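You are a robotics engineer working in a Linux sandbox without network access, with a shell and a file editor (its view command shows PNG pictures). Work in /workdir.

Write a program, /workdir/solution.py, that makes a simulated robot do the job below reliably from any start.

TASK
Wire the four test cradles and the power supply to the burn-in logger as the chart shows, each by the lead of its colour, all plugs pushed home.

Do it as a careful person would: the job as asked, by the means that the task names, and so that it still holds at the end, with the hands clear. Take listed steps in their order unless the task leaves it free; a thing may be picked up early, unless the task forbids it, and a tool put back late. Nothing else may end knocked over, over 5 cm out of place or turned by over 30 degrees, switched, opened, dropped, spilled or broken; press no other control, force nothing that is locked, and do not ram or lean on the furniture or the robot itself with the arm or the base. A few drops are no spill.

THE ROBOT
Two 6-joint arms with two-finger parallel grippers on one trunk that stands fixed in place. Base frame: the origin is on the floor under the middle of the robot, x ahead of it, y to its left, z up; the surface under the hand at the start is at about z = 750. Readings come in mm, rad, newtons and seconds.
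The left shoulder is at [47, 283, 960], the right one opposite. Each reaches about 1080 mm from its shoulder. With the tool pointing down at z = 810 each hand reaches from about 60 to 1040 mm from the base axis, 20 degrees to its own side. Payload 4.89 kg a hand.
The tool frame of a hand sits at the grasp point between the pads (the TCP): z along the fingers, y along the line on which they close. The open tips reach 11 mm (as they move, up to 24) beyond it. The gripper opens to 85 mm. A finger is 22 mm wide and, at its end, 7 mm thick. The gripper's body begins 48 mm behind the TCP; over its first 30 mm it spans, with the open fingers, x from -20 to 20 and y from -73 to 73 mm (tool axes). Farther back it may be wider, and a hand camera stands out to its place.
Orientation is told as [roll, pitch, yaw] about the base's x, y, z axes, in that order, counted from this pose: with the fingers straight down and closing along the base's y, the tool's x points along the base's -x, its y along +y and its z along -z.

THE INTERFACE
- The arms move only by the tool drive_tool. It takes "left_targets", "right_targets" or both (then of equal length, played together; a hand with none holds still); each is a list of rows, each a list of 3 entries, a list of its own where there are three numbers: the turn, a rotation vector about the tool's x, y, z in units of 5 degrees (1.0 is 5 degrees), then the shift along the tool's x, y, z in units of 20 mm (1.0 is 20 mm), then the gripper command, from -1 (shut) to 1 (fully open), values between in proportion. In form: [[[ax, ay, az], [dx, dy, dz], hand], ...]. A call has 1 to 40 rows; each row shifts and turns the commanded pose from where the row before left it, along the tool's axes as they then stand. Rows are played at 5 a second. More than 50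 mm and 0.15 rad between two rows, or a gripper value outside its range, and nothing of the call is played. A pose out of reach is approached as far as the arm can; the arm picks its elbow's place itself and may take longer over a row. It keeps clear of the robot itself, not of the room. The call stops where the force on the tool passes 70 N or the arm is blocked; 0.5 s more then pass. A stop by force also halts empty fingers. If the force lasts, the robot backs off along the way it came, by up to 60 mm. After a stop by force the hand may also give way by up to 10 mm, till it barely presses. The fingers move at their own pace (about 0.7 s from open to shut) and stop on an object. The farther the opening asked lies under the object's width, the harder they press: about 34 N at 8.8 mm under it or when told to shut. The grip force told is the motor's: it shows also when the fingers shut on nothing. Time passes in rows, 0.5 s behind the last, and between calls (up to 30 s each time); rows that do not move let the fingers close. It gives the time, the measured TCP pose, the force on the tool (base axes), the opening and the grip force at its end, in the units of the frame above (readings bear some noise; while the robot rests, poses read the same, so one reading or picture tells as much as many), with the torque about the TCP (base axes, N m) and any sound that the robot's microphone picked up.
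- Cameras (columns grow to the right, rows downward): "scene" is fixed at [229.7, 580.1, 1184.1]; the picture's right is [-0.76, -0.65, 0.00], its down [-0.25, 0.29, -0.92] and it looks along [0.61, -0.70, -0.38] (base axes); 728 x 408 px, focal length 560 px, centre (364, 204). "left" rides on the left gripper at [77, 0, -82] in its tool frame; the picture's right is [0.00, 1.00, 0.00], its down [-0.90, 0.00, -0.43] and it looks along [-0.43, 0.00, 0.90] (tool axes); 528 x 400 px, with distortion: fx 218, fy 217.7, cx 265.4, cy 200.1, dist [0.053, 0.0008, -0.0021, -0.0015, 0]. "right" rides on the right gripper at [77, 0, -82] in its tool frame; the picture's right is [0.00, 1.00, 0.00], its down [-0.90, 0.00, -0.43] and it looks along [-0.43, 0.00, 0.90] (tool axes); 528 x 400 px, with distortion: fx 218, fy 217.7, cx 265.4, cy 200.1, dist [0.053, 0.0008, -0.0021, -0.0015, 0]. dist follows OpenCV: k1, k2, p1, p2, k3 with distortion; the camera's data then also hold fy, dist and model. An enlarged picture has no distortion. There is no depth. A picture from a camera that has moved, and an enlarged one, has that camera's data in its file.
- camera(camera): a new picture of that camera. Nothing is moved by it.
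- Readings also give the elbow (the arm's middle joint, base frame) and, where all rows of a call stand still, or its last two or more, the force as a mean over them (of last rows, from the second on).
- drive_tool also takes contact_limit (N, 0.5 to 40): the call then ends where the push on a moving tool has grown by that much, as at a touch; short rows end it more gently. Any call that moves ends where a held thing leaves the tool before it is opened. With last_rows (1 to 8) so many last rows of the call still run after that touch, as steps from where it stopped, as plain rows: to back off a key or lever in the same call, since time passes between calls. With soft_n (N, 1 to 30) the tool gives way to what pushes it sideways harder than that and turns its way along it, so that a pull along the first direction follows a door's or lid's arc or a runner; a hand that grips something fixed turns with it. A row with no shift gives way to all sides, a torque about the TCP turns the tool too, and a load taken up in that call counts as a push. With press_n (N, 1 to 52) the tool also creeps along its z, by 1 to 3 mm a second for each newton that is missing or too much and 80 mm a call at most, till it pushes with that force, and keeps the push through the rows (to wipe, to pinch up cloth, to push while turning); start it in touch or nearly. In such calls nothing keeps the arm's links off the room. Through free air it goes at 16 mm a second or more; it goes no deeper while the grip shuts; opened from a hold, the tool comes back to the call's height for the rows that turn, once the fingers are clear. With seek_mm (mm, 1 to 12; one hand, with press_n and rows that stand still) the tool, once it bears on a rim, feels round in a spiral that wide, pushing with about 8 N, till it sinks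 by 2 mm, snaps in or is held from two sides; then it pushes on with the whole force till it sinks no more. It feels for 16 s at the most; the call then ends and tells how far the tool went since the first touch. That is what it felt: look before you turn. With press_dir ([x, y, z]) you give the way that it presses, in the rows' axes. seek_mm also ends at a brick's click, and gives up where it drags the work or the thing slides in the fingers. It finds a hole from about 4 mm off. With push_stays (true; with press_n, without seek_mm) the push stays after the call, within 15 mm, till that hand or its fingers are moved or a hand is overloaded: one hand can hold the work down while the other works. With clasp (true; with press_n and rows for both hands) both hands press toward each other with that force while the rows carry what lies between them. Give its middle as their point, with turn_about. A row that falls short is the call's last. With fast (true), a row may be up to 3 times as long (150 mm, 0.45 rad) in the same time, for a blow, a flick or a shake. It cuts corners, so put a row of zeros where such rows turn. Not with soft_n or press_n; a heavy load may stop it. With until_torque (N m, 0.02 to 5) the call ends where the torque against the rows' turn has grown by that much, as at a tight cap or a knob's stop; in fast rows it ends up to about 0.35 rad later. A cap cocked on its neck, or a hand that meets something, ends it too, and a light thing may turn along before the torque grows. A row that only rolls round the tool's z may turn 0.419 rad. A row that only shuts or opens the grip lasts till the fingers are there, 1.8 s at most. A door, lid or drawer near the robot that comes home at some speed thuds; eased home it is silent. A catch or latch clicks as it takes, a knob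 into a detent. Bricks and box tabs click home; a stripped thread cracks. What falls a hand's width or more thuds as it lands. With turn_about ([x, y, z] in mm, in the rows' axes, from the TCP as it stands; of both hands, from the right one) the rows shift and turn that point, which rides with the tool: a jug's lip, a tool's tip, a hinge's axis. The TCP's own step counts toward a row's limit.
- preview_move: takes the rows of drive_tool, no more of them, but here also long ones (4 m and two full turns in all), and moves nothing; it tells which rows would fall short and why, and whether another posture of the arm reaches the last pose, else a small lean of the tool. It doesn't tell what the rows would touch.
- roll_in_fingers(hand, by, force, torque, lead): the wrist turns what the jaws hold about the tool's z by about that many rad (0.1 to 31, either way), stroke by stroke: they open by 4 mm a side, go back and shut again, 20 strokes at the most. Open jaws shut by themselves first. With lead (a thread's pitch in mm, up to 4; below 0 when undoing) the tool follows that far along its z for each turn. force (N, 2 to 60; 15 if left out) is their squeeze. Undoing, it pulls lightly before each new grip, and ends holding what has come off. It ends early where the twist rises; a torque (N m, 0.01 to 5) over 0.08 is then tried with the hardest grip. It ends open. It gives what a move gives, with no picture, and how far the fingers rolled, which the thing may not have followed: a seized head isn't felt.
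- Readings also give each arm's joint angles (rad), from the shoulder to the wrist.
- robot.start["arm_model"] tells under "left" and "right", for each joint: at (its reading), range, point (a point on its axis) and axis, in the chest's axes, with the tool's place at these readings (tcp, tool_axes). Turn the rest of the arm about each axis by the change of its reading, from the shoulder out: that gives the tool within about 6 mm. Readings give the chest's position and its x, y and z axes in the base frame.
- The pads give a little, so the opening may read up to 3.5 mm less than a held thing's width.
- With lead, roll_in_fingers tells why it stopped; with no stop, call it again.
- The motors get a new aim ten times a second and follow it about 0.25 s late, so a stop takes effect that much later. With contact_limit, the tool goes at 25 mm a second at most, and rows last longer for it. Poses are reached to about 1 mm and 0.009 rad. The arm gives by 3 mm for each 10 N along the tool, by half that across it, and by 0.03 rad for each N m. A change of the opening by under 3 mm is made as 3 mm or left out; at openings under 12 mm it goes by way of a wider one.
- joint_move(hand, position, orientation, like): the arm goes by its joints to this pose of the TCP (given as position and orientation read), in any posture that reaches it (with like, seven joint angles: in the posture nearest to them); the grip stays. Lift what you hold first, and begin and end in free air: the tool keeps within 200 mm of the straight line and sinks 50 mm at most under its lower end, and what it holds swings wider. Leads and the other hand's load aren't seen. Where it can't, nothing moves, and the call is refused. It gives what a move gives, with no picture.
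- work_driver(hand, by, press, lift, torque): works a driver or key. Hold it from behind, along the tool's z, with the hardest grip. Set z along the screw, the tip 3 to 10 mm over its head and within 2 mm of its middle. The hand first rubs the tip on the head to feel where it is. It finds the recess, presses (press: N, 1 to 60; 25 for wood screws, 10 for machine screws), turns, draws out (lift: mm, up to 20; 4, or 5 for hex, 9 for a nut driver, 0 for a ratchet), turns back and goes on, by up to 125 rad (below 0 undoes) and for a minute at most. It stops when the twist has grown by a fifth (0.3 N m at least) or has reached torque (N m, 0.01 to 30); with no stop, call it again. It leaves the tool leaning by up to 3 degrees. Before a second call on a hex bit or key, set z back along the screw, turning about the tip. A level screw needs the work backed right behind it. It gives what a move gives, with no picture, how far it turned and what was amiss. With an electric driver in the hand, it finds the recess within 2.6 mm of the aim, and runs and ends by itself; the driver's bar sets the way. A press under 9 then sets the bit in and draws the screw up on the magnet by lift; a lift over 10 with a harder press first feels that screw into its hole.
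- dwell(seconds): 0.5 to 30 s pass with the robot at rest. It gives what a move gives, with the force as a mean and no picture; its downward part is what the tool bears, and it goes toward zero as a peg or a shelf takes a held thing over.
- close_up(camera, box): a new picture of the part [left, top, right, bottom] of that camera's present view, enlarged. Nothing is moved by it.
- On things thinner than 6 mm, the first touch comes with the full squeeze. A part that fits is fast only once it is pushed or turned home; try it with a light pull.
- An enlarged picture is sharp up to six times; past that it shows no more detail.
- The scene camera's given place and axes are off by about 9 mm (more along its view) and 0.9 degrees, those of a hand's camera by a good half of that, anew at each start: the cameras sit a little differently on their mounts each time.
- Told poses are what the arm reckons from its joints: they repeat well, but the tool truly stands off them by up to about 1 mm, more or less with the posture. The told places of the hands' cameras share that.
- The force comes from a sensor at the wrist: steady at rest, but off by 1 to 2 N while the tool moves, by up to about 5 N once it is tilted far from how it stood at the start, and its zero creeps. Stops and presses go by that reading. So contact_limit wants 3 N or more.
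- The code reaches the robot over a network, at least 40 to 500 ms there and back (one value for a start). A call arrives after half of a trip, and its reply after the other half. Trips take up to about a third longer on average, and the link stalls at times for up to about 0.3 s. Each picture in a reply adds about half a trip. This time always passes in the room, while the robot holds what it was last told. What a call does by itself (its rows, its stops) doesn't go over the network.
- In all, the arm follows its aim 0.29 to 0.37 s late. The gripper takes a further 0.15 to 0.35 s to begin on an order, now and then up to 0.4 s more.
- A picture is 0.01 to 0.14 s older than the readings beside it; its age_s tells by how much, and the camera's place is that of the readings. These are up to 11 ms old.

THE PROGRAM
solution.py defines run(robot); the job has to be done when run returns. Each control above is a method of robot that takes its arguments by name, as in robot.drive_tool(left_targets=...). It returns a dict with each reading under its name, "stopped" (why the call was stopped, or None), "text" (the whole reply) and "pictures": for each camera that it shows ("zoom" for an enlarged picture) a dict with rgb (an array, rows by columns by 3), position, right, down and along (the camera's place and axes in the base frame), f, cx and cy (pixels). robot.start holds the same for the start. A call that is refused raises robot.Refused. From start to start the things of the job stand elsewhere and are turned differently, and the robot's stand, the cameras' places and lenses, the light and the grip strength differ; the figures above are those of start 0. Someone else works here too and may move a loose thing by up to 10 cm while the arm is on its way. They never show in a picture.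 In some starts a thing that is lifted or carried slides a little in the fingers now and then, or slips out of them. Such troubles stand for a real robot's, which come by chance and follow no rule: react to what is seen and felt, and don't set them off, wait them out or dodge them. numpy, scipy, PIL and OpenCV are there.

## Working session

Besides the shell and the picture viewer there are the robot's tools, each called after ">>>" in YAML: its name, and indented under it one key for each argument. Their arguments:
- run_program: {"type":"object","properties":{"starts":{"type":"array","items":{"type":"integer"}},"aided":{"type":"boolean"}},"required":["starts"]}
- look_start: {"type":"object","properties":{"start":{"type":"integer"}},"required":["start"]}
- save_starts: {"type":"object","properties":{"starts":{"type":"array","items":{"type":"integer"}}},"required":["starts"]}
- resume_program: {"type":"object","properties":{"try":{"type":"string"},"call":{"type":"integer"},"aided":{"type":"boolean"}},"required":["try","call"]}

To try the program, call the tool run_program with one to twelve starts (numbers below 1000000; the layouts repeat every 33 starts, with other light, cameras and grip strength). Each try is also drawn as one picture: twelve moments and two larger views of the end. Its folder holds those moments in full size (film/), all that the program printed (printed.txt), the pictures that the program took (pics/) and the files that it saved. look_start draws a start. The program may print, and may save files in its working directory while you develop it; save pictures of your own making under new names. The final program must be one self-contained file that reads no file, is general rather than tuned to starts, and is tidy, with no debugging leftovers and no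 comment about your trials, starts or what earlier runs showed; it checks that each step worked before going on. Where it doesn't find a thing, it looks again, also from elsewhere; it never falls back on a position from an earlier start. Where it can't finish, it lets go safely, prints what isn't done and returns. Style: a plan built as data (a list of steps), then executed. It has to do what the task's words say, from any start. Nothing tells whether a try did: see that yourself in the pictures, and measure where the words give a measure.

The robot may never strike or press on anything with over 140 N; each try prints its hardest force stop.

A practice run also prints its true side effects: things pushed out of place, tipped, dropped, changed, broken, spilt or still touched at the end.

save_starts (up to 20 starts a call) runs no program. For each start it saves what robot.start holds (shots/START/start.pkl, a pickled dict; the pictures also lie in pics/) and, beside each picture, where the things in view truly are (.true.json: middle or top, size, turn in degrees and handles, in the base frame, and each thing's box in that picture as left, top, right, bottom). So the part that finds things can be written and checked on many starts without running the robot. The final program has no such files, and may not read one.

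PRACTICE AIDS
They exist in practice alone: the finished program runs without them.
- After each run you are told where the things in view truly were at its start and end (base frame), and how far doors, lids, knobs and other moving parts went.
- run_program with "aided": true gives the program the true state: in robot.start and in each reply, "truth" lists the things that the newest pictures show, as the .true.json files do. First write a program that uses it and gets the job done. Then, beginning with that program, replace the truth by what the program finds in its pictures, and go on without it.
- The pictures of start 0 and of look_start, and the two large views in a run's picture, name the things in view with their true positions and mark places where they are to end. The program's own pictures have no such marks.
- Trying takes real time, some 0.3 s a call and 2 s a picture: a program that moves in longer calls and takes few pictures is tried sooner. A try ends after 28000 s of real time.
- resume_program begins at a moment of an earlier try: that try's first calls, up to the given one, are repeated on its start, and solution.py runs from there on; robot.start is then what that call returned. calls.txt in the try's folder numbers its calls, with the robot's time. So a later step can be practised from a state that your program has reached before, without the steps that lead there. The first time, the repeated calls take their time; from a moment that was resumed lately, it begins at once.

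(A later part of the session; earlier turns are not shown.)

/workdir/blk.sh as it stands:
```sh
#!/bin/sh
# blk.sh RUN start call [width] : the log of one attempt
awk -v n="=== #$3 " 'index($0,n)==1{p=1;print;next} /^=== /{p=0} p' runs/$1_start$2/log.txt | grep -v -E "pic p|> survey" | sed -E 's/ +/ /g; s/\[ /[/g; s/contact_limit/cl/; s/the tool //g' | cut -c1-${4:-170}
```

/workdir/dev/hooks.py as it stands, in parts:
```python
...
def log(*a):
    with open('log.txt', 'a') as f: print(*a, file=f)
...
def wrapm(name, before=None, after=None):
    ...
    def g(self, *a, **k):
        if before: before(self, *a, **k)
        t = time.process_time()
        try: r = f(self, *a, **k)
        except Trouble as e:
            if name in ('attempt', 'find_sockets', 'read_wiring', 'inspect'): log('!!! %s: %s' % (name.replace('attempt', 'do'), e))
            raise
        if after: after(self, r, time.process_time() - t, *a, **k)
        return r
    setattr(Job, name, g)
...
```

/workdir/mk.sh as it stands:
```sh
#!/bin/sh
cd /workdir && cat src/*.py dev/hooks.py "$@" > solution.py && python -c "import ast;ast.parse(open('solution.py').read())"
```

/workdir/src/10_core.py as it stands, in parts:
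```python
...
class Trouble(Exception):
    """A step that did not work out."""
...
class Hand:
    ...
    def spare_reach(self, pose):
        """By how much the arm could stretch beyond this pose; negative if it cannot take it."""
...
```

>>> run_program:
  starts: [34,36,40,41,42,43,44,48,49,52,59,65]
  aided: true

```text
start 34: the program ran to its end; ended at 53 s after 32 calls; force stops 0; side effects: blue test lead a is still touched; picture: runs/014_start34/film.png
truly, at the start (base frame, mm): black lead middle [815.0, 6.0, 752.0]; round black plug middle [831.0, 227.0, 754.0], turned -4.0 degrees; round black plug middle [798.0, -215.0, 754.0], turned 176.0 degrees; red lead middle [776.0, -114.0, 753.0]; narrow red plug middle [741.0, 102.0, 755.0], turned 18.0 degrees; wide red plug middle [784.0, -335.0, 754.0], turned -179.0 degrees; blue lead middle [773.0, 84.0, 752.0]; narrow blue plug middle [818.0, 299.0, 754.0], turned -12.0 degrees; wide blue plug middle [727.0, -133.0, 754.0], turned 168.0 degrees; yellow lead middle [670.0, -135.0, 753.0]; wide yellow plug middle [629.0, 81.0, 754.0], turned 1.0 degrees; narrow yellow plug middle [712.0, -350.0, 754.0], turned -169.0 degrees; white lead middle [662.0, 10.0, 752.0]; wide white plug middle [674.0, 229.0, 754.0], turned -3.0 degrees; narrow white plug middle [649.0, -208.0, 754.0], turned -175.0 degrees; scroll wheel middle [921.0, 210.0, 830.0], turned to -0.0 degrees (shut 0.0, open 360.0)
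truly, at the end (base frame, mm): black lead middle [815.0, 6.0, 752.0]; round black plug middle [831.0, 227.0, 754.0], turned -4.0 degrees; round black plug middle [798.0, -215.0, 754.0], turned 176.0 degrees; red lead middle [776.0, -114.0, 753.0]; narrow red plug middle [741.0, 102.0, 755.0], turned 18.0 degrees; wide red plug middle [784.0, -335.0, 754.0], turned -179.0 degrees; blue lead middle [773.0, 84.0, 752.0]; narrow blue plug middle [816.0, 300.0, 755.0], turned -12.0 degrees; wide blue plug middle [727.0, -133.0, 754.0], turned 168.0 degrees; yellow lead middle [670.0, -135.0, 753.0]; wide yellow plug middle [629.0, 81.0, 754.0], turned 1.0 degrees; narrow yellow plug middle [712.0, -350.0, 754.0], turned -169.0 degrees; white lead middle [662.0, 10.0, 752.0]; wide white plug middle [674.0, 229.0, 754.0], turned -3.0 degrees; narrow white plug middle [649.0, -208.0, 754.0], turned -175.0 degrees; right mouse button middle [929.0, 228.0, 833.0], turned to -0.0 degrees (shut 0.0, open 1.0)
truly, parts that move: scroll wheel turns from 0 (shut) to 360 (open) degrees: -0 at the start, -0 to -0 on the way, -0 at the end; right mouse button turns from 0 (shut) to 1 (open) degrees: -0 at the start, -0 to -0 on the way, -0 at the end
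  ~~~~~~~~~~~~^^^^^^^^^^^^^^^^^^^^^^^^^^^^^^^^^^^^^^^^^^^^^^^^^^^^^^^^^^^^^^^^^^
  File "solution.py", line 1322, in plug_in
    way += [turned] * (hand.spare_reach(turned) > 10)
           ~~~~~~~~~^~~~~~~~~~~~~~~~~~~~~~~~~~~~~~~~~
TypeError: can't multiply sequence by non-int of type 'numpy.bool'

start 36: the program ran to its end; ended at 90 s after 56 calls; force stops 0; side effects: black test lead b is still touched; picture: runs/014_start36/film.png
truly, at the start (base frame, mm): black lead middle [793.0, 33.0, 753.0]; round black plug middle [782.0, 254.0, 754.0], turned 4.0 degrees; round black plug middle [805.0, -188.0, 755.0], turned -175.0 degrees; red lead middle [775.0, -57.0, 752.0]; narrow red plug middle [746.0, 160.0, 754.0], turned 15.0 degrees; wide red plug middle [792.0, -278.0, 754.0], turned 179.0 degrees; blue lead middle [727.0, -2.0, 752.0]; narrow blue plug middle [720.0, 219.0, 754.0], turned 2.0 degrees; wide blue plug middle [733.0, -223.0, 754.0], turned -178.0 degrees; yellow lead middle [778.0, -156.0, 753.0]; wide yellow plug middle [822.0, 58.0, 754.0], turned -8.0 degrees; narrow yellow plug middle [756.0, -369.0, 754.0], turned -170.0 degrees; white lead middle [645.0, -73.0, 752.0]; wide white plug middle [678.0, 146.0, 754.0], turned -8.0 degrees; narrow white plug middle [613.0, -291.0, 754.0], turned 172.0 degrees; scroll wheel middle [920.0, -255.0, 830.0], turned to -0.0 degrees (shut 0.0, open 360.0)
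truly, at the end (base frame, mm): black lead middle [793.0, 33.0, 753.0]; round black plug middle [782.0, 254.0, 754.0], turned 4.0 degrees; round black plug middle [807.0, -188.0, 755.0], turned -175.0 degrees; red lead middle [773.0, 34.0, 762.0]; narrow red plug middle [840.0, 209.0, 792.0], turned -90.0 degrees; wide red plug middle [779.0, -185.0, 754.0], turned -171.0 degrees; blue lead middle [727.0, -2.0, 752.0]; narrow blue plug middle [720.0, 219.0, 754.0], turned 2.0 degrees; wide blue plug middle [733.0, -223.0, 754.0], turned -178.0 degrees; yellow lead middle [778.0, -156.0, 754.0]; wide yellow plug middle [822.0, 59.0, 754.0], turned -8.0 degrees; narrow yellow plug middle [756.0, -369.0, 754.0], turned -170.0 degrees; white lead middle [645.0, -73.0, 752.0]; wide white plug middle [678.0, 146.0, 754.0], turned -8.0 degrees; narrow white plug middle [613.0, -291.0, 754.0], turned 172.0 degrees; scroll wheel middle [920.0, -255.0, 830.0], turned to -0.0 degrees (shut 0.0, open 360.0)
truly, parts that move: scroll wheel turns from 0 (shut) to 360 (open) degrees: -0 at the start, -0 to -0 on the way, -0 at the end; right mouse button turns from 0 (shut) to 1 (open) degrees: -0 at the start, -0 to -0 on the way, -0 at the end
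  ~~~~~~~~~~~~^^^^^^^^^^^^^^^^^^^^^^^^^^^^^^^^^^^^^^^^^^^^^^^^^^^^^^^^^^^^^^^^^^
  File "solution.py", line 1322, in plug_in
    way += [turned] * (hand.spare_reach(turned) > 10)
           ~~~~~~~~~^~~~~~~~~~~~~~~~~~~~~~~~~~~~~~~~~
TypeError: can't multiply sequence by non-int of type 'numpy.bool'

start 40: the program ran to its end; ended at 158 s after 90 calls; force stops 0; side effects: black test lead b is still touched; picture: runs/014_start40/film.png
truly, at the start (base frame, mm): black lead middle [830.0, -38.0, 752.0]; round black plug middle [828.0, 184.0, 754.0], turned 0.0 degrees; round black plug middle [832.0, -260.0, 754.0], turned -180.0 degrees; red lead middle [796.0, 29.0, 752.0]; narrow red plug middle [816.0, 248.0, 754.0], turned -5.0 degrees; wide red plug middle [776.0, -192.0, 754.0], turned 175.0 degrees; blue lead middle [723.0, 62.0, 752.0]; narrow blue plug middle [715.0, 282.0, 754.0], turned 2.0 degrees; wide blue plug middle [730.0, -160.0, 754.0], turned -178.0 degrees; yellow lead middle [683.0, -185.0, 752.0]; wide yellow plug middle [710.0, 35.0, 754.0], turned -7.0 degrees; narrow yellow plug middle [656.0, -404.0, 754.0], turned 176.0 degrees; white lead middle [661.0, -90.0, 753.0]; wide white plug middle [637.0, 130.0, 754.0], turned 5.0 degrees; narrow white plug middle [723.0, -298.0, 754.0], turned -152.0 degrees; scroll wheel middle [920.0, -360.0, 830.0], turned to -0.0 degrees (shut 0.0, open 360.0)
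truly, at the end (base frame, mm): black lead middle [769.0, 143.0, 760.0]; round black plug middle [842.0, 310.0, 792.0], turned -90.0 degrees; round black plug middle [795.0, -71.0, 755.0], turned -159.0 degrees; red lead middle [781.0, 35.0, 760.0]; narrow red plug middle [840.0, 209.0, 791.0], turned -90.0 degrees; wide red plug middle [777.0, -184.0, 754.0], turned 173.0 degrees; blue lead middle [723.0, 62.0, 752.0]; narrow blue plug middle [715.0, 282.0, 754.0], turned 2.0 degrees; wide blue plug middle [730.0, -160.0, 754.0], turned -178.0 degrees; yellow lead middle [683.0, -185.0, 752.0]; wide yellow plug middle [710.0, 35.0, 754.0], turned -7.0 degrees; narrow yellow plug middle [656.0, -404.0, 754.0], turned 176.0 degrees; white lead middle [661.0, -90.0, 753.0]; wide white plug middle [637.0, 130.0, 754.0], turned 5.0 degrees; narrow white plug middle [723.0, -298.0, 754.0], turned -152.0 degrees; left mouse button middle [929.0, 86.0, 833.0], turned to -0.0 degrees (shut 0.0, open 1.0)
truly, parts that move: scroll wheel turns from 0 (shut) to 360 (open) degrees: -0 at the start, -0 to -0 on the way, -0 at the end; right mouse button turns from 0 (shut) to 1 (open) degrees: -0 at the start, -0 to -0 on the way, -0 at the end; left mouse button turns from 0 (shut) to 1 (open) degrees: -0 at the start, -0 to -0 on the way, -0 at the end; yellow thumb button slides from 0 (shut) to 1 (open) mm: -0 at the start, -0 to -0 on the way, -0 at the end
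  ~~~~~~~~~~~~^^^^^^^^^^^^^^^^^^^^^^^^^^^^^^^^^^^^^^^^^^^^^^^^^^^^^^^^^^^^^^^^^^
  File "solution.py", line 1322, in plug_in
    way += [turned] * (hand.spare_reach(turned) > 10)
           ~~~~~~~~~^~~~~~~~~~~~~~~~~~~~~~~~~~~~~~~~~
TypeError: can't multiply sequence by non-int of type 'numpy.bool'

start 41: the program ran to its end; ended at 89 s after 53 calls; force stops 0; side effects: black test lead b is still touched; picture: runs/014_start41/film.png
truly, at the start (base frame, mm): black lead middle [874.0, 36.0, 752.0]; round black plug middle [878.0, 258.0, 754.0], turned -1.0 degrees; round black plug middle [871.0, -186.0, 754.0], turned 179.0 degrees; red lead middle [851.0, -61.0, 752.0]; narrow red plug middle [859.0, 159.0, 754.0], turned 1.0 degrees; wide red plug middle [834.0, -282.0, 754.0], turned 175.0 degrees; blue lead middle [790.0, 7.0, 752.0]; narrow blue plug middle [797.0, 228.0, 754.0], turned -2.0 degrees; wide blue plug middle [782.0, -214.0, 754.0], turned 178.0 degrees; yellow lead middle [752.0, -218.0, 753.0]; wide yellow plug middle [693.0, -7.0, 754.0], turned 14.0 degrees; narrow yellow plug middle [796.0, -432.0, 754.0], turned -165.0 degrees; white lead middle [724.0, -5.0, 752.0]; wide white plug middle [714.0, 214.0, 754.0], turned -2.0 degrees; narrow white plug middle [710.0, -221.0, 754.0], turned -180.0 degrees
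truly, at the end (base frame, mm): black lead middle [874.0, 39.0, 754.0]; round black plug middle [878.0, 254.0, 754.0], turned -4.0 degrees; round black plug middle [810.0, -140.0, 755.0], turned 126.0 degrees; red lead middle [850.0, -61.0, 752.0]; narrow red plug middle [859.0, 159.0, 754.0], turned 1.0 degrees; wide red plug middle [834.0, -282.0, 754.0], turned 175.0 degrees; blue lead middle [790.0, 7.0, 752.0]; narrow blue plug middle [797.0, 228.0, 754.0], turned -2.0 degrees; wide blue plug middle [782.0, -214.0, 754.0], turned 178.0 degrees; yellow lead middle [752.0, -218.0, 753.0]; wide yellow plug middle [693.0, -7.0, 754.0], turned 14.0 degrees; narrow yellow plug middle [796.0, -432.0, 754.0], turned -165.0 degrees; white lead middle [724.0, -5.0, 752.0]; wide white plug middle [714.0, 214.0, 754.0], turned -2.0 degrees; narrow white plug middle [710.0, -221.0, 754.0], turned -180.0 degrees; right mouse button middle [978.0, -287.0, 833.0], turned to -0.0 degrees (shut 0.0, open 1.0)
truly, parts that move: scroll wheel turns from 0 (shut) to 360 (open) degrees: -0 at the start, -0 to -0 on the way, -0 at the end; right mouse button turns from 0 (shut) to 1 (open) degrees: -0 at the start, -0 to -0 on the way, -0 at the end
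  ~~~~~~~~~~~~^^^^^^^^^^^^^^^^^^^^^^^^^^^^^^^^^^^^^^^^^^^^^^^^^^^^^^^^^^^^^^^^^^
  File "solution.py", line 1322, in plug_in
    way += [turned] * (hand.spare_reach(turned) > 10)
           ~~~~~~~~~^~~~~~~~~~~~~~~~~~~~~~~~~~~~~~~~~
TypeError: can't multiply sequence by non-int of type 'numpy.bool'

start 42: the program ran to its end; ended at 49 s after 32 calls; force stops 0; side effects: blue test lead a is still touched; picture: runs/014_start42/film.png
truly, at the start (base frame, mm): black lead middle [787.0, 165.0, 752.0]; round black plug middle [789.0, 386.0, 754.0], turned -1.0 degrees; round black plug middle [786.0, -54.0, 754.0], turned -170.0 degrees; red lead middle [762.0, 12.0, 753.0]; narrow red plug middle [756.0, 232.0, 754.0], turned 1.0 degrees; wide red plug middle [766.0, -210.0, 754.0], turned -178.0 degrees; blue lead middle [792.0, 73.0, 753.0]; narrow blue plug middle [773.0, 292.0, 754.0], turned 5.0 degrees; wide blue plug middle [807.0, -148.0, 754.0], turned -176.0 degrees; yellow lead middle [765.0, -114.0, 752.0]; wide yellow plug middle [705.0, 100.0, 754.0], turned 15.0 degrees; narrow yellow plug middle [825.0, -326.0, 754.0], turned -164.0 degrees; white lead middle [698.0, -41.0, 752.0]; wide white plug middle [673.0, 179.0, 754.0], turned 7.0 degrees; narrow white plug middle [724.0, -260.0, 754.0], turned -173.0 degrees; scroll wheel middle [920.0, -260.0, 830.0], turned to -0.0 degrees (shut 0.0, open 360.0)
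truly, at the end (base frame, mm): black lead middle [787.0, 165.0, 752.0]; round black plug middle [789.0, 386.0, 754.0], turned -1.0 degrees; round black plug middle [786.0, -54.0, 754.0], turned -170.0 degrees; red lead middle [762.0, 12.0, 753.0]; narrow red plug middle [756.0, 232.0, 754.0], turned 1.0 degrees; wide red plug middle [766.0, -210.0, 754.0], turned -178.0 degrees; blue lead middle [792.0, 73.0, 753.0]; narrow blue plug middle [773.0, 292.0, 755.0], turned 5.0 degrees; wide blue plug middle [807.0, -148.0, 754.0], turned -176.0 degrees; yellow lead middle [765.0, -114.0, 752.0]; wide yellow plug middle [705.0, 100.0, 754.0], turned 15.0 degrees; narrow yellow plug middle [825.0, -326.0, 754.0], turned -164.0 degrees; white lead middle [698.0, -41.0, 752.0]; wide white plug middle [673.0, 179.0, 754.0], turned 7.0 degrees; narrow white plug middle [724.0, -260.0, 754.0], turned -173.0 degrees; scroll wheel middle [921.0, 310.0, 830.0], turned to -0.0 degrees (shut 0.0, open 360.0)
truly, parts that move: scroll wheel turns from 0 (shut) to 360 (open) degrees: -0 at the start, -0 to -0 on the way, -0 at the end; right mouse button turns from 0 (shut) to 1 (open) degrees: -0 at the start, -0 to -0 on the way, -0 at the end; left mouse button turns from 0 (shut) to 1 (open) degrees: -0 at the start, -0 to -0 on the way, -0 at the end
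  ~~~~~~~~~~~~^^^^^^^^^^^^^^^^^^^^^^^^^^^^^^^^^^^^^^^^^^^^^^^^^^^^^^^^^^^^^^^^^^
  File "solution.py", line 1322, in plug_in
    way += [turned] * (hand.spare_reach(turned) > 10)
           ~~~~~~~~~^~~~~~~~~~~~~~~~~~~~~~~~~~~~~~~~~
TypeError: can't multiply sequence by non-int of type 'numpy.bool'

start 43: the program ran to its end; ended at 168 s after 95 calls; force stops 0; side effects: red test lead b is still touched; picture: runs/014_start43/film.png
truly, at the start (base frame, mm): black lead middle [884.0, -157.0, 752.0]; round black plug middle [882.0, 65.0, 754.0], turned 0.0 degrees; round black plug middle [884.0, -379.0, 754.0], turned -179.0 degrees; red lead middle [859.0, -227.0, 752.0]; narrow red plug middle [869.0, -8.0, 754.0], turned 1.0 degrees; wide red plug middle [845.0, -447.0, 754.0], turned 178.0 degrees; blue lead middle [830.0, -64.0, 753.0]; narrow blue plug middle [784.0, 152.0, 754.0], turned 12.0 degrees; wide blue plug middle [856.0, -282.0, 757.0], turned 173.0 degrees; yellow lead middle [733.0, -258.0, 753.0]; wide yellow plug middle [759.0, -38.0, 754.0], turned -4.0 degrees; narrow yellow plug middle [710.0, -477.0, 754.0], turned 175.0 degrees; white lead middle [749.0, -145.0, 752.0]; wide white plug middle [723.0, 75.0, 754.0], turned 6.0 degrees; narrow white plug middle [774.0, -364.0, 754.0], turned -173.0 degrees; scroll wheel middle [970.0, -460.0, 830.0], turned to -0.0 degrees (shut 0.0, open 360.0)
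truly, at the end (base frame, mm): black lead middle [883.0, -157.0, 752.0]; round black plug middle [881.0, 65.0, 754.0], turned -1.0 degrees; round black plug middle [883.0, -379.0, 754.0], turned 179.0 degrees; red lead middle [859.0, -227.0, 752.0]; narrow red plug middle [869.0, -8.0, 754.0], turned 1.0 degrees; wide red plug middle [844.0, -448.0, 755.0], turned 178.0 degrees; blue lead middle [831.0, -64.0, 753.0]; narrow blue plug middle [784.0, 152.0, 754.0], turned 11.0 degrees; wide blue plug middle [871.0, -281.0, 755.0], turned -175.0 degrees; yellow lead middle [733.0, -258.0, 753.0]; wide yellow plug middle [759.0, -38.0, 754.0], turned -4.0 degrees; narrow yellow plug middle [710.0, -477.0, 754.0], turned 175.0 degrees; white lead middle [749.0, -145.0, 752.0]; wide white plug middle [723.0, 75.0, 754.0], turned 6.0 degrees; narrow white plug middle [774.0, -364.0, 754.0], turned -173.0 degrees; wiring chart middle [1209.0, -175.0, 883.0], turned -90.0 degrees
truly, parts that move: scroll wheel turns from 0 (shut) to 360 (open) degrees: -0 at the start, -0 to -0 on the way, -0 at the end; right mouse button turns from 0 (shut) to 1 (open) degrees: -0 at the start, -0 to -0 on the way, -0 at the end; left mouse button turns from 0 (shut) to 1 (open) degrees: -0 at the start, -0 to -0 on the way, -0 at the end
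  ~~~~~~~~~~~~^^^^^^^^^^^^^^^^^^^^^^^^^^^^^^^^^^^^^^^^^^^^^^^^^^^^^^^^^^^^^^^^^^
  File "solution.py", line 1322, in plug_in
    way += [turned] * (hand.spare_reach(turned) > 10)
           ~~~~~~~~~^~~~~~~~~~~~~~~~~~~~~~~~~~~~~~~~~
TypeError: can't multiply sequence by non-int of type 'numpy.bool'

start 44: the program ran to its end; ended at 77 s after 48 calls; force stops 0; side effects: red test lead b is still touched; picture: runs/014_start44/film.png
truly, at the start (base frame, mm): black lead middle [873.0, -71.0, 753.0]; round black plug middle [860.0, 150.0, 754.0], turned 3.0 degrees; round black plug middle [878.0, -292.0, 754.0], turned -178.0 degrees; red lead middle [869.0, -133.0, 752.0]; narrow red plug middle [894.0, 85.0, 754.0], turned -10.0 degrees; wide red plug middle [863.0, -355.0, 754.0], turned 179.0 degrees; blue lead middle [795.0, 50.0, 752.0]; narrow blue plug middle [799.0, 271.0, 754.0], turned -1.0 degrees; wide blue plug middle [790.0, -171.0, 754.0], turned 179.0 degrees; yellow lead middle [772.0, -156.0, 755.0]; wide yellow plug middle [767.0, 51.0, 755.0], turned 22.0 degrees; narrow yellow plug middle [745.0, -366.0, 754.0], turned -171.0 degrees; white lead middle [738.0, -58.0, 752.0]; wide white plug middle [683.0, 157.0, 754.0], turned 14.0 degrees; narrow white plug middle [791.0, -271.0, 754.0], turned -172.0 degrees
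truly, at the end (base frame, mm): black lead middle [873.0, -71.0, 753.0]; round black plug middle [860.0, 150.0, 754.0], turned 3.0 degrees; round black plug middle [879.0, -292.0, 754.0], turned -177.0 degrees; red lead middle [860.0, -134.0, 752.0]; narrow red plug middle [894.0, 84.0, 754.0], turned -10.0 degrees; wide red plug middle [846.0, -353.0, 755.0], turned -169.0 degrees; blue lead middle [795.0, 50.0, 752.0]; narrow blue plug middle [799.0, 271.0, 754.0], turned -1.0 degrees; wide blue plug middle [790.0, -171.0, 754.0], turned 179.0 degrees; yellow lead middle [772.0, -156.0, 755.0]; wide yellow plug middle [767.0, 51.0, 755.0], turned 22.0 degrees; narrow yellow plug middle [745.0, -366.0, 754.0], turned -171.0 degrees; white lead middle [738.0, -58.0, 752.0]; wide white plug middle [683.0, 157.0, 754.0], turned 14.0 degrees; narrow white plug middle [791.0, -271.0, 754.0], turned -172.0 degrees; scroll wheel middle [970.0, -410.0, 830.0], turned to -0.0 degrees (shut 0.0, open 360.0)
truly, parts that move: scroll wheel turns from 0 (shut) to 360 (open) degrees: -0 at the start, -0 to -0 on the way, -0 at the end; right mouse button turns from 0 (shut) to 1 (open) degrees: -0 at the start, -0 to -0 on the way, -0 at the end
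  ~~~~~~~~~~~~^^^^^^^^^^^^^^^^^^^^^^^^^^^^^^^^^^^^^^^^^^^^^^^^^^^^^^^^^^^^^^^^^^
  File "solution.py", line 1322, in plug_in
    way += [turned] * (hand.spare_reach(turned) > 10)
           ~~~~~~~~~^~~~~~~~~~~~~~~~~~~~~~~~~~~~~~~~~
TypeError: can't multiply sequence by non-int of type 'numpy.bool'

start 48: the program ran to its end; ended at 105 s after 52 calls; force stops 0; side effects: black test lead b is still touched; picture: runs/014_start48/film.png
truly, at the start (base frame, mm): black lead middle [878.0, -90.0, 752.0]; round black plug middle [879.0, 132.0, 754.0], turned 0.0 degrees; round black plug middle [877.0, -312.0, 754.0], turned 180.0 degrees; red lead middle [859.0, -170.0, 752.0]; narrow red plug middle [871.0, 50.0, 754.0], turned -3.0 degrees; wide red plug middle [847.0, -391.0, 754.0], turned 177.0 degrees; blue lead middle [801.0, -43.0, 752.0]; narrow blue plug middle [801.0, 177.0, 754.0], turned 0.0 degrees; wide blue plug middle [800.0, -265.0, 754.0], turned 180.0 degrees; yellow lead middle [727.0, -158.0, 752.0]; wide yellow plug middle [747.0, 59.0, 754.0], turned 10.0 degrees; narrow yellow plug middle [714.0, -375.0, 754.0], turned 174.0 degrees; white lead middle [755.0, -134.0, 753.0]; wide white plug middle [700.0, 80.0, 754.0], turned 9.0 degrees; narrow white plug middle [805.0, -348.0, 754.0], turned -166.0 degrees; scroll wheel middle [971.0, 160.0, 830.0], turned to -0.0 degrees (shut 0.0, open 360.0)
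truly, at the end (base frame, mm): black lead middle [855.0, -91.0, 754.0]; round black plug middle [880.0, 125.0, 754.0], turned 0.0 degrees; round black plug middle [759.0, -278.0, 755.0], turned 132.0 degrees; red lead middle [857.0, -170.0, 752.0]; narrow red plug middle [871.0, 50.0, 754.0], turned -3.0 degrees; wide red plug middle [847.0, -391.0, 754.0], turned -178.0 degrees; blue lead middle [801.0, -43.0, 752.0]; narrow blue plug middle [801.0, 177.0, 754.0], turned 0.0 degrees; wide blue plug middle [800.0, -265.0, 754.0], turned 180.0 degrees; yellow lead middle [727.0, -158.0, 752.0]; wide yellow plug middle [747.0, 59.0, 754.0], turned 10.0 degrees; narrow yellow plug middle [714.0, -375.0, 754.0], turned 174.0 degrees; white lead middle [755.0, -134.0, 753.0]; wide white plug middle [700.0, 80.0, 754.0], turned 9.0 degrees; narrow white plug middle [805.0, -348.0, 754.0], turned -166.0 degrees; scroll wheel middle [970.0, -305.0, 830.0], turned to -0.0 degrees (shut 0.0, open 360.0)
truly, parts that move: scroll wheel turns from 0 (shut) to 360 (open) degrees: -0 at the start, -0 to -0 on the way, -0 at the end; right mouse button turns from 0 (shut) to 1 (open) degrees: -0 at the start, -0 to -0 on the way, -0 at the end
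  ~~~~~~~~~~~~^^^^^^^^^^^^^^^^^^^^^^^^^^^^^^^^^^^^^^^^^^^^^^^^^^^^^^^^^^^^^^^^^^
  File "solution.py", line 1322, in plug_in
    way += [turned] * (hand.spare_reach(turned) > 10)
           ~~~~~~~~~^~~~~~~~~~~~~~~~~~~~~~~~~~~~~~~~~
TypeError: can't multiply sequence by non-int of type 'numpy.bool'

start 49: the program ran to its end; ended at 94 s after 52 calls; force stops 0; side effects: black test lead b is still touched; picture: runs/014_start49/film.png
truly, at the start (base frame, mm): black lead middle [863.0, 7.0, 752.0]; round black plug middle [873.0, 229.0, 754.0], turned -3.0 degrees; round black plug middle [852.0, -214.0, 754.0], turned 177.0 degrees; red lead middle [804.0, -223.0, 752.0]; narrow red plug middle [828.0, -4.0, 754.0], turned -6.0 degrees; wide red plug middle [780.0, -443.0, 754.0], turned 174.0 degrees; blue lead middle [800.0, -48.0, 753.0]; narrow blue plug middle [798.0, 173.0, 754.0], turned 0.0 degrees; wide blue plug middle [806.0, -269.0, 757.0], turned -178.0 degrees; yellow lead middle [773.0, -150.0, 753.0]; wide yellow plug middle [730.0, 55.0, 755.0], turned 36.0 degrees; narrow yellow plug middle [767.0, -367.0, 754.0], turned -177.0 degrees; white lead middle [747.0, -53.0, 752.0]; wide white plug middle [752.0, 161.0, 754.0], turned 13.0 degrees; narrow white plug middle [743.0, -268.0, 754.0], turned -178.0 degrees; scroll wheel middle [970.0, -305.0, 830.0], turned to -0.0 degrees (shut 0.0, open 360.0)
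truly, at the end (base frame, mm): black lead middle [863.0, 7.0, 752.0]; round black plug middle [873.0, 229.0, 754.0], turned -3.0 degrees; round black plug middle [852.0, -214.0, 755.0], turned 178.0 degrees; red lead middle [808.0, -16.0, 763.0]; narrow red plug middle [889.0, 159.0, 791.0], turned -89.0 degrees; wide red plug middle [786.0, -235.0, 754.0], turned -179.0 degrees; blue lead middle [787.0, -45.0, 755.0]; narrow blue plug middle [798.0, 173.0, 754.0], turned 0.0 degrees; wide blue plug middle [806.0, -261.0, 754.0], turned -166.0 degrees; yellow lead middle [773.0, -150.0, 753.0]; wide yellow plug middle [730.0, 55.0, 755.0], turned 36.0 degrees; narrow yellow plug middle [767.0, -367.0, 754.0], turned -177.0 degrees; white lead middle [747.0, -53.0, 752.0]; wide white plug middle [752.0, 161.0, 754.0], turned 13.0 degrees; narrow white plug middle [743.0, -268.0, 754.0], turned -178.0 degrees; right mouse button middle [978.0, -287.0, 833.0], turned to -0.0 degrees (shut 0.0, open 1.0)
truly, parts that move: scroll wheel turns from 0 (shut) to 360 (open) degrees: -0 at the start, -0 to -0 on the way, -0 at the end; right mouse button turns from 0 (shut) to 1 (open) degrees: -0 at the start, -0 to -0 on the way, -0 at the end; left mouse button turns from 0 (shut) to 1 (open) degrees: -0 at the start, -0 to -0 on the way, -0 at the end
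  ~~~~~~~~~~~~^^^^^^^^^^^^^^^^^^^^^^^^^^^^^^^^^^^^^^^^^^^^^^^^^^^^^^^^^^^^^^^^^^
  File "solution.py", line 1322, in plug_in
    way += [turned] * (hand.spare_reach(turned) > 10)
           ~~~~~~~~~^~~~~~~~~~~~~~~~~~~~~~~~~~~~~~~~~
TypeError: can't multiply sequence by non-int of type 'numpy.bool'

start 52: the program ran to its end; ended at 180 s after 103 calls; force stops 0; side effects: black test lead b is still touched; picture: runs/014_start52/film.png
truly, at the start (base frame, mm): black lead middle [825.0, 73.0, 752.0]; round black plug middle [828.0, 295.0, 754.0], turned -1.0 degrees; round black plug middle [823.0, -149.0, 754.0], turned 179.0 degrees; red lead middle [781.0, -92.0, 752.0]; narrow red plug middle [780.0, 128.0, 754.0], turned 0.0 degrees; wide red plug middle [782.0, -314.0, 754.0], turned -180.0 degrees; blue lead middle [741.0, 113.0, 752.0]; narrow blue plug middle [731.0, 333.0, 754.0], turned 3.0 degrees; wide blue plug middle [751.0, -108.0, 754.0], turned -177.0 degrees; yellow lead middle [699.0, -65.0, 752.0]; wide yellow plug middle [653.0, 152.0, 754.0], turned 12.0 degrees; narrow yellow plug middle [743.0, -281.0, 754.0], turned -168.0 degrees; white lead middle [721.0, 15.0, 752.0]; wide white plug middle [706.0, 236.0, 754.0], turned 3.0 degrees; narrow white plug middle [752.0, -203.0, 754.0], turned -168.0 degrees; scroll wheel middle [921.0, 260.0, 830.0], turned to -0.0 degrees (shut 0.0, open 360.0)
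truly, at the end (base frame, mm): black lead middle [777.0, 191.0, 760.0]; round black plug middle [842.0, 360.0, 792.0], turned -90.0 degrees; round black plug middle [811.0, -23.0, 755.0], turned -160.0 degrees; red lead middle [768.0, 86.0, 765.0]; narrow red plug middle [840.0, 259.0, 794.0], turned -90.0 degrees; wide red plug middle [768.0, -133.0, 754.0], turned -172.0 degrees; blue lead middle [741.0, 113.0, 752.0]; narrow blue plug middle [731.0, 333.0, 754.0], turned 3.0 degrees; wide blue plug middle [751.0, -108.0, 754.0], turned -177.0 degrees; yellow lead middle [699.0, -65.0, 752.0]; wide yellow plug middle [653.0, 152.0, 754.0], turned 12.0 degrees; narrow yellow plug middle [743.0, -281.0, 754.0], turned -168.0 degrees; white lead middle [721.0, 15.0, 752.0]; wide white plug middle [706.0, 236.0, 754.0], turned 3.0 degrees; narrow white plug middle [752.0, -203.0, 754.0], turned -168.0 degrees; yellow thumb button middle [943.0, 124.0, 828.0], slid to -0.0 (shut 0.0, open 1.0)
truly, parts that move: scroll wheel turns from 0 (shut) to 360 (open) degrees: -0 at the start, -0 to -0 on the way, -0 at the end; right mouse button turns from 0 (shut) to 1 (open) degrees: -0 at the start, -0 to -0 on the way, -0 at the end; yellow thumb button slides from 0 (shut) to 1 (open) mm: -0 at the start, -0 to -0 on the way, -0 at the end
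  ~~~~~~~~~~~~^^^^^^^^^^^^^^^^^^^^^^^^^^^^^^^^^^^^^^^^^^^^^^^^^^^^^^^^^^^^^^^^^^
  File "solution.py", line 1322, in plug_in
    way += [turned] * (hand.spare_reach(turned) > 10)
           ~~~~~~~~~^~~~~~~~~~~~~~~~~~~~~~~~~~~~~~~~~
TypeError: can't multiply sequence by non-int of type 'numpy.bool'

start 59: the program ran to its end; ended at 59 s after 34 calls; force stops 0; side effects: black test lead b is still touched; blue test lead is still touched; picture: runs/014_start59/film.png
truly, at the start (base frame, mm): black lead middle [799.0, 25.0, 754.0]; round black plug middle [799.0, 246.0, 754.0], turned 0.0 degrees; round black plug middle [827.0, -193.0, 754.0], turned -163.0 degrees; red lead middle [798.0, -164.0, 753.0]; narrow red plug middle [820.0, 54.0, 755.0], turned -8.0 degrees; wide red plug middle [780.0, -384.0, 754.0], turned 175.0 degrees; blue lead middle [804.0, -51.0, 754.0]; narrow blue plug middle [820.0, 168.0, 754.0], turned -4.0 degrees; wide blue plug middle [818.0, -268.0, 755.0], turned -163.0 degrees; yellow lead middle [726.0, -75.0, 752.0]; wide yellow plug middle [720.0, 147.0, 754.0], turned 2.0 degrees; narrow yellow plug middle [732.0, -295.0, 754.0], turned -178.0 degrees; white lead middle [689.0, 84.0, 752.0]; wide white plug middle [736.0, 301.0, 754.0], turned -12.0 degrees; narrow white plug middle [643.0, -131.0, 754.0], turned 168.0 degrees; scroll wheel middle [921.0, 210.0, 830.0], turned to -0.0 degrees (shut 0.0, open 360.0)
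truly, at the end (base frame, mm): black lead middle [797.0, 25.0, 755.0]; round black plug middle [799.0, 246.0, 754.0], turned 0.0 degrees; round black plug middle [809.0, -195.0, 755.0], turned -163.0 degrees; red lead middle [796.0, -165.0, 753.0]; narrow red plug middle [820.0, 54.0, 755.0], turned -8.0 degrees; wide red plug middle [780.0, -385.0, 754.0], turned 175.0 degrees; blue lead middle [802.0, -51.0, 754.0]; narrow blue plug middle [820.0, 168.0, 754.0], turned -4.0 degrees; wide blue plug middle [814.0, -267.0, 755.0], turned -156.0 degrees; yellow lead middle [726.0, -75.0, 752.0]; wide yellow plug middle [720.0, 147.0, 754.0], turned 2.0 degrees; narrow yellow plug middle [732.0, -295.0, 754.0], turned -178.0 degrees; white lead middle [689.0, 84.0, 752.0]; wide white plug middle [736.0, 301.0, 754.0], turned -12.0 degrees; narrow white plug middle [643.0, -131.0, 754.0], turned 168.0 degrees; scroll wheel middle [920.0, -255.0, 830.0], turned to -0.0 degrees (shut 0.0, open 360.0)
truly, parts that move: scroll wheel turns from 0 (shut) to 360 (open) degrees: -0 at the start, -0 to -0 on the way, -0 at the end; right mouse button turns from 0 (shut) to 1 (open) degrees: -0 at the start, -0 to -0 on the way, -0 at the end
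  ~~~~~~~~~~~~^^^^^^^^^^^^^^^^^^^^^^^^^^^^^^^^^^^^^^^^^^^^^^^^^^^^^^^^^^^^^^^^^^
  File "solution.py", line 1322, in plug_in
    way += [turned] * (hand.spare_reach(turned) > 10)
           ~~~~~~~~~^~~~~~~~~~~~~~~~~~~~~~~~~~~~~~~~~
TypeError: can't multiply sequence by non-int of type 'numpy.bool'

start 65: the program ran to its end; ended at 198 s after 117 calls; force stops 0; side effects: blue test lead b is still touched; picture: runs/014_start65/film.png
truly, at the start (base frame, mm): black lead middle [771.0, 106.0, 753.0]; round black plug middle [785.0, 326.0, 754.0], turned 2.0 degrees; round black plug middle [715.0, -106.0, 754.0], turned 159.0 degrees; red lead middle [812.0, 28.0, 753.0]; narrow red plug middle [816.0, 248.0, 754.0], turned -2.0 degrees; wide red plug middle [832.0, -191.0, 754.0], turned -167.0 degrees; blue lead middle [810.0, -50.0, 752.0]; narrow blue plug middle [828.0, 169.0, 754.0], turned -5.0 degrees; wide blue plug middle [786.0, -269.0, 754.0], turned 175.0 degrees; yellow lead middle [754.0, 13.0, 752.0]; wide yellow plug middle [754.0, 234.0, 754.0], turned 0.0 degrees; narrow yellow plug middle [753.0, -208.0, 754.0], turned 180.0 degrees; white lead middle [657.0, 90.0, 752.0]; wide white plug middle [677.0, 311.0, 754.0], turned -5.0 degrees; narrow white plug middle [638.0, -129.0, 754.0], turned 175.0 degrees; scroll wheel middle [920.0, -310.0, 830.0], turned to -0.0 degrees (shut 0.0, open 360.0)
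truly, at the end (base frame, mm): black lead middle [767.0, 107.0, 753.0]; round black plug middle [784.0, 327.0, 754.0], turned -4.0 degrees; round black plug middle [715.0, -106.0, 754.0], turned 159.0 degrees; red lead middle [772.0, 93.0, 762.0]; narrow red plug middle [840.0, 259.0, 792.0], turned -89.0 degrees; wide red plug middle [812.0, -117.0, 754.0], turned -152.0 degrees; blue lead middle [782.0, -18.0, 760.0]; narrow blue plug middle [840.0, 154.0, 791.0], turned -90.0 degrees; wide blue plug middle [788.0, -237.0, 755.0], turned 180.0 degrees; yellow lead middle [754.0, 13.0, 752.0]; wide yellow plug middle [754.0, 234.0, 754.0], turned 0.0 degrees; narrow yellow plug middle [753.0, -208.0, 754.0], turned 180.0 degrees; white lead middle [657.0, 90.0, 752.0]; wide white plug middle [677.0, 311.0, 754.0], turned -5.0 degrees; narrow white plug middle [638.0, -129.0, 754.0], turned 175.0 degrees; scroll wheel middle [920.0, -205.0, 830.0], turned to -0.0 degrees (shut 0.0, open 360.0)
truly, parts that move: scroll wheel turns from 0 (shut) to 360 (open) degrees: -0 at the start, -0 to -0 on the way, -0 at the end; right mouse button turns from 0 (shut) to 1 (open) degrees: -0 at the start, -0 to -0 on the way, -0 at the end
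  ~~~~~~~~~~~~^^^^^^^^^^^^^^^^^^^^^^^^^^^^^^^^^^^^^^^^^^^^^^^^^^^^^^^^^^^^^^^^^^
  File "solution.py", line 1322, in plug_in
    way += [turned] * (hand.spare_reach(turned) > 10)
           ~~~~~~~~~^~~~~~~~~~~~~~~~~~~~~~~~~~~~~~~~~
TypeError: can't multiply sequence by non-int of type 'numpy.bool'
```

```bash
cd /workdir; python - <<'E'
import re
p='src/70_job.py'; s=open(p).read()
s=s.replace("""            way += [turned] * (hand.spare_reach(turned) > 10)
""","""            if hand.spare_reach(turned) > 10:
                way.append(turned)
""")
open(p,'w').write(s)
p='dev/hooks.py'; s=open(p).read()
s=s.replace("""            raise
        if after""","""            raise
        except Exception as e:
            if name != 'attempt': raise
            log('BUG', traceback.format_exc()); log('!!! do: BUG %s' % type(e).__name__); raise Trouble('bug')
        if after""")
open(p,'w').write(s)
E
./mk.sh; python sm.py 'runs/014_*'; grep -n '\] \* ' src/*.py
```

```text
34: Bn+r10 CRASH:x#
36: Rn+h#25 Kr+^ CRASH:x#
40: KrFr21:MISS#25 Kl+r16 Rn+ Kr+^ CRASH:x#
41: Krsr13#25 Kr+ CRASH:x#
42: Bn+^ CRASH:x#
43: KrFr19:MISS#25 KlFr19e:MISS#39 BwF(18.9)r6QT#54 BwFr5^:MISS#75 Rw+ CRASH:x#
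44: Krsr19!:MISS#25 Rw+r13 CRASH:x#
48: Krsr19#25 Kr+ CRASH:x#
49: Rn+ Kr+ CRASH:x#
52: KlFr19:MISS#25 Rn+ KrFr21e:MISS#59 Kl+r16 Kr+ CRASH:x#
59: Kr+r16 CRASH:x#
65: BnFr19!:MISS#25 Rwcr7:MET#43 Rn+r13 Bn+r16h#81 Bw+ CRASH:x#
src/10_core.py:190:        return [[[0.0] * 3, [0.0] * 3, self.grip_command()] for _ in range(count)]
src/10_core.py:217:        seen *= 1 + self.lens["dist"][0] * (seen ** 2).sum(1, keepdims=True)
src/10_core.py:218:        pixels = self.lens["f"] * seen + [self.lens["cx"], self.lens["cy"]]
src/20_calib.py:35:        normal = (self.pixels(mount, self.points + self.along) - at)[:, ::-1] * [1, -1]
src/20_calib.py:54:        line = at[:, None] + normal[:, None] * offsets[:, None]
src/70_job.py:313:        return [up] + [up.shifted([self.face - 70 - up.at[0], 0, 0])] * int(up.at[0] > self.face - 70)
```

```bash
cd /workdir; ./blk.sh 014 40 25 | head -24; ./blk.sh 014 43 25; ./blk.sh 014 43 39;  ./blk.sh 014 52 25; ./blk.sh 014 48 25 | head -22
```

```text
=== #25 t=27 real=35 step black round y=4
> grip (0.3s) right FIRM w11 open20.0 [823.3 -257.6 778.8] [21. 0. -90.] h0 cost 7.9
 #26 31.3 r 5 [880.6, -261.9, 900.2] [0. 0. -0.1] F [-0.1, -0.9, 0.5] gap 85.1 0.1 
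> close r-black(832,-273,-90|0.88)
> grip (0.2s) right FIRM w11 open20.0 [823.3 -258.3 778.8] [21. 0. -90.] h0 cost 7.9
 #28 35.6 r 15 [823.5, -258.6, 834.2] [21. 0.2 -89.2] F [-0.6, -1.0, 0.9] gap 19.9 0.2 
 #29 38.3 r 2 [823.3, -258.5, 784.6] [21.1 0.2 -89.2] F [-0.6, -2.9, 0.7] gap 19.9 0.0 {'cl': 6.0} 
 #30 39.9 r 4 [824.3, -258.1, 778.0] [20.6 0. -89.7] F [-0.4, -3.0, 3.4] gap 20.3 0.0 {'cl': 6.0} 
 #31 41.5 r 2 [824.2, -258.1, 778.0] [20.9 -0.5 -89.7] F [0.1, -2.0, 1.9] gap 13.1 0.2 
 #32 43.5 r 6 [812.3, -258.3, 781.2] [11.4 -0.1 -89.8] F [2.6, -0.9, 9.7] gap 14.1 2.0 {'cl': 15} 
 #33 45.0 r 2 [810.4, -258.2, 775.9] [10.3 -0.1 -89.8] F [-0.2, -2.1, 0.9] gap 0.0 22.5 
> took 0.0 ground -0.8
!!! do: the fingers missed the plug
 #34 46.6 r 2 [810.4, -258.2, 776.0] [10.3 -0.1 -89.8] F [-0.2, -2.2, 0.6] gap 6.1 0.1 
 #35 48.4 r 1 [810.3, -258.5, 800.7] [10.3 -0.1 -89.8] F [-0.4, -1.8, 0.3] gap 6.1 0.0 {'cl': 8} 
 #36 49.6 r 2 [794.3, -258.3, 870.4] [10.3 -0.1 -89.8] F [-0.5, -2.0, -0.1] gap 6.1 0.0 
 #37 53.0 l 13 [756.1, 192.5, 1041.6] [-0.1 0.1 0.3] F [-0.2, 0.8, 0.0] gap 85.1 0.1 
 #37 53.0 r 13 [754.7, -244.0, 1044.1] [-0.1 -0.3 0.2] F [-0.1, -1.2, 0.6] gap 84.7 0.0 
=== #25 t=30 real=36 step black round y=-95
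> grip (0.2s) right FIRM w11 open20.0 [872.4 -377.7 778.5] [19. 0. -89.] h0 cost 7.3
 #26 33.8 r 5 [930.9, -375.0, 897.8] [-0.1 0.1 -0.1] F [-0.4, 0.0, 0.3] gap 85.3 0.1 
> close r-black(883,-392,-88|0.79)
> grip (0.2s) right FIRM w11 open17.5 [873.4 -377.9 778.1] [19. 0. -88.] h0 cost 8.3
 #28 38.8 r 15 [873.2, -377.7, 832.7] [18.9 0.2 -88.3] F [0.0, 0.6, 0.4] gap 17.3 0.1 
 #29 41.5 r 2 [873.6, -378.5, 784.3] [18.9 0.2 -88.3] F [-0.2, 0.7, 0.2] gap 17.3 0.1 {'cl': 6.0} 
 #30 43.0 r 4 [873.4, -377.6, 778.1] [19. 0.2 -88.3] F [-0.1, -0.1, 1.9] gap 17.3 0.7 {'cl': 6.0} 
 #31 44.5 r 2 [873.6, -377.7, 778.6] [19.5 -0.2 -88.8] F [1.5, -0.1, 2.8] gap 14.0 1.2 
 #32 46.5 r 7 [860.7, -378.4, 780.6] [9.9 -0.3 -88.7] F [-1.2, 0.1, 8.6] gap 13.5 0.1 {'cl': 15} 
 #33 48.0 r 2 [859.9, -378.6, 776.6] [9.5 -0.3 -88.7] F [-0.2, -0.5, 0.3] gap 0.0 20.7 
> took 0.0 ground 0.0
!!! do: the fingers missed the plug
 #34 49.3 r 2 [859.9, -378.6, 776.6] [9.5 -0.3 -88.7] F [-0.2, -0.3, -0.1] gap 5.9 0.1 
 #35 51.0 r 1 [859.9, -378.5, 800.9] [9.5 -0.3 -88.7] F [-0.1, 0.3, 0.4] gap 5.9 0.0 {'cl': 8} 
 #36 52.1 r 2 [843.9, -378.7, 870.7] [9.6 -0.3 -88.7] F [0.0, 0.3, 0.0] gap 5.9 0.0 
 #37 56.1 l 12 [807.9, 89.1, 1028.6] [0.1 0. 0.3] F [-0.5, -0.2, -0.1] gap 85.3 0.0 
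 #37 56.1 r 12 [807.0, -337.3, 1042.6] [0.3 0. 0. ] F [0.2, 0.7, -0.5] gap 85.3 0.0 
=== #39 t=56 real=68 step black round y=210
> grip (0.3s) left FIRM w11 open20.0 [872. 64.6 778.8] [-21. 0. 90.] h0 cost 7.2
 #40 60.7 r 9 [428.9, -341.1, 1039.4] [0.3 -0.2 0. ] F [0.7, 0.2, 0.0] gap 85.3 0.0 
 #41 62.2 l 4 [890.6, 64.6, 896.6] [-0.2 -19.9 0.4] F [-1.6, 0.8, -0.1] gap 85.3 0.0 
> close r-black(882,78,88|0.76 EDGE)
> grip (0.3s) left FIRM w9 open18.0 [872.5 63.5 778.2] [-19. 0. 88.] h0 cost 7.3
 #43 66.5 l 15 [872.4, 63.9, 832.6] [-18.9 0.2 88.1] F [-0.6, 0.9, 0.0] gap 18.1 0.1 
 #44 69.1 l 2 [872.5, 63.7, 784.0] [-19. 0.2 88.1] F [-0.3, 0.7, -0.1] gap 17.6 0.1 {'cl': 6.0} 
 #45 70.6 l 4 [872.8, 63.4, 777.0] [-18.9 0.2 88.1] F [-0.5, 0.7, -0.2] gap 17.6 0.0 {'cl': 6.0} 
 #46 72.1 l 2 [873.2, 63.3, 778.6] [-19.6 0. 88.1] F [-0.4, 1.0, 2.2] gap 11.1 0.6 
 #47 74.0 l 6 [860.9, 63.6, 781.5] [-10.3 -0.3 88. ] F [0.8, 0.5, 11.5] gap 11.6 1.3 {'cl': 15} 
 #48 75.5 l 2 [859.6, 63.9, 775.3] [-9.6 -0.4 88. ] F [-0.1, 0.3, -0.3] gap 0.0 20.4 
> took 0.0 ground 0.0
!!! do: the fingers missed the plug
 #49 77.0 l 2 [859.7, 63.9, 775.4] [-9.6 -0.4 88. ] F [0.1, 0.3, -0.2] gap 5.9 0.0 
 #50 78.7 l 1 [859.9, 63.9, 800.1] [-9.6 -0.4 88. ] F [-0.7, -0.2, -0.6] gap 5.9 0.0 {'cl': 8} 
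 #51 80.0 l 2 [844.1, 64.3, 870.4] [-9.6 -0.4 88. ] F [-0.7, -0.2, -0.1] gap 5.9 0.0 
 #52 83.2 l 12 [808.0, 90.6, 1029.7] [-0.2 0. 0. ] F [-0.4, -0.2, -0.4] gap 85.3 0.0 
 #52 83.2 r 12 [806.4, -336.1, 1043.4] [-0.3 0.1 0. ] F [-0.4, -0.2, 0.0] gap 85.3 0.0 
=== #25 t=26 real=31 step black round y=359
> grip (0.2s) left FIRM w11 open20.0 [816.6 292.1 778. ] [-16. 0. 89.] h0 cost 6.7
 #26 29.8 l 5 [878.7, 290.9, 888.7] [-0.1 0. 0.3] F [-0.6, -1.2, 0.7] gap 85.1 0.1 
> close r-black(827,308,88|0.84)
> grip (0.3s) left FIRM w11 open20.0 [818.7 293.8 778.5] [-19. 0. 88.] h0 cost 6.8
 #28 33.9 l 14 [818.9, 294.0, 833.3] [-19.1 0.2 88. ] F [-0.6, -1.5, -0.8] gap 20.0 0.1 
 #29 36.6 l 2 [818.5, 294.1, 784.6] [-19.1 0.2 88. ] F [-0.6, -0.1, -0.1] gap 20.0 0.0 {'cl': 6.0} 
 #30 38.1 l 4 [818.6, 294.2, 777.5] [-18.6 0. 88. ] F [-0.4, -0.5, 0.4] gap 20.0 0.0 {'cl': 6.0} 
 #31 39.7 l 2 [818.8, 294.1, 778.5] [-18.8 0.1 88. ] F [1.3, 0.1, 1.9] gap 13.2 1.1 
 #32 41.6 l 6 [806.3, 294.3, 781.7] [-10.2 0. 88. ] F [0.3, -1.0, 10.4] gap 13.2 1.1 {'cl': 15} 
 #33 43.1 l 2 [805.3, 294.2, 775.7] [-9.5 0. 88. ] F [-0.8, -0.4, 0.1] gap 0.0 32.9 
> took 0.0 ground 0.0
!!! do: the fingers missed the plug
 #34 44.6 l 2 [805.3, 294.2, 775.7] [-9.6 0. 88. ] F [-0.5, -0.4, -0.1] gap 5.9 0.0 
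 #35 46.4 l 1 [805.5, 294.1, 800.6] [-9.6 0. 88. ] F [-0.4, -0.8, -0.9] gap 5.9 0.1 {'cl': 8} 
 #36 47.5 l 2 [795.3, 293.9, 870.5] [-9.6 0. 88. ] F [0.0, -0.4, -0.4] gap 5.9 0.2 
 #37 50.6 l 12 [759.8, 235.7, 1035.0] [0.1 0. 0. ] F [0.2, -0.3, 0.4] gap 85.1 0.0 
 #37 50.6 r 12 [759.9, -190.1, 1038.3] [0.1 0.2 0. ] F [-0.3, 0.2, 0.0] gap 85.1 0.0 
=== #25 t=37 real=41 step black round y=-45
> grip (0.4s) right shift w11 open20.0 [869.8 -310.4 778.5] [19. 0. -90.] h0 cost 14.8
 #26 42.4 r 5 [926.3, -310.4, 906.7] [-0.2 -0.1 -0.1] F [0.3, 0.9, -0.6] gap 85.1 0.1 
> close r-black(877,-325,-90|0.86)
> grip (0.4s) right shift w11 open20.0 [869.3 -310.7 778.5] [19. 0. -90.] h0 cost 14.8
 #28 47.3 r 15 [869.3, -310.7, 834.1] [18.9 0. -90. ] F [-0.8, 0.7, -0.9] gap 20.3 0.1 
 #29 50.3 r 2 [868.8, -311.1, 785.1] [19. 0. -90.] F [-0.8, 0.4, 0.2] gap 20.3 0.0 {'cl': 6.0} 
 #30 52.0 r 4 [869.1, -311.0, 778.3] [18.9 0. -90. ] F [-0.5, 1.0, 0.0] gap 20.3 0.1 {'cl': 6.0} 
 #31 53.8 r 2 [869.0, -311.0, 778.4] [19. 0. -90.] F [-0.7, 0.8, -0.2] gap 13.1 0.0 
 #32 56.8 r 6 [856.7, -311.1, 776.2] [9.4 0.2 -90. ] F [-2.3, 1.5, 2.7] gap 13.6 0.4 {'cl': 15} 
 #33 58.6 r 2 [856.7, -311.1, 776.3] [9.4 0.2 -90. ] F [-1.1, 1.0, 2.3] gap 11.2 33.9 
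> took 11.2 ground 0.0
> spot (0.1s) [752. -272. 779.] [19. 0. -139.]
 #34 61.6 l 10 [429.2, 340.0, 1039.5] [-0.2 -0.5 -0.2] F [0.5, 0.0, 0.5] gap 85.1 0.1 
 #35 64.8 r 2 [856.8, -310.6, 831.3] [9.4 0.2 -90. ] F [0.0, 0.7, -1.3] gap 11.2 33.1 {'cl': 6.0} 
 #36 66.7 r 1 [834.6, -311.3, 831.2] [9.4 0.2 -90. ] F [-0.1, 1.1, -0.3] gap 11.2 33.8 {'cl': 6.0} 
 #37 71.1 r 7 [754.9, -275.8, 831.8] [10. 0. -139.] F [-0.3, 1.7, -0.7] gap 11.2 34.1 {'cl': 6.0} 
 #38 74.0 r 2 [754.4, -275.1, 785.3] [9.4 0.1 -139.5] F [0.0, 0.5, -1.1] gap 11.2 33.8 {'cl': 6.0} 
 #39 75.7 r 4 [754.4, -275.3, 776.7] [9.4 0.1 -139.4] F [0.1, 1.4, -0.8] gap 11.2 33.4 {'cl': 6.0} 
 #40 77.5 r 2 [754.4, -275.3, 776.8] [9.4 0.1 -139.5] F [0.1, 1.4, -0.7] gap 16.8 0.0 
 #41 79.5 r 1 [754.3, -275.3, 801.8] [9.4 0.1 -139.4] F [-0.1, 1.3, -1.2] gap 16.8 0.0 {'cl': 8} 
 #42 80.9 r 2 [754.3, -274.7, 871.8] [9.4 0.1 -139.4] F [0.6, 0.5, -0.5] gap 16.8 0.1 
```

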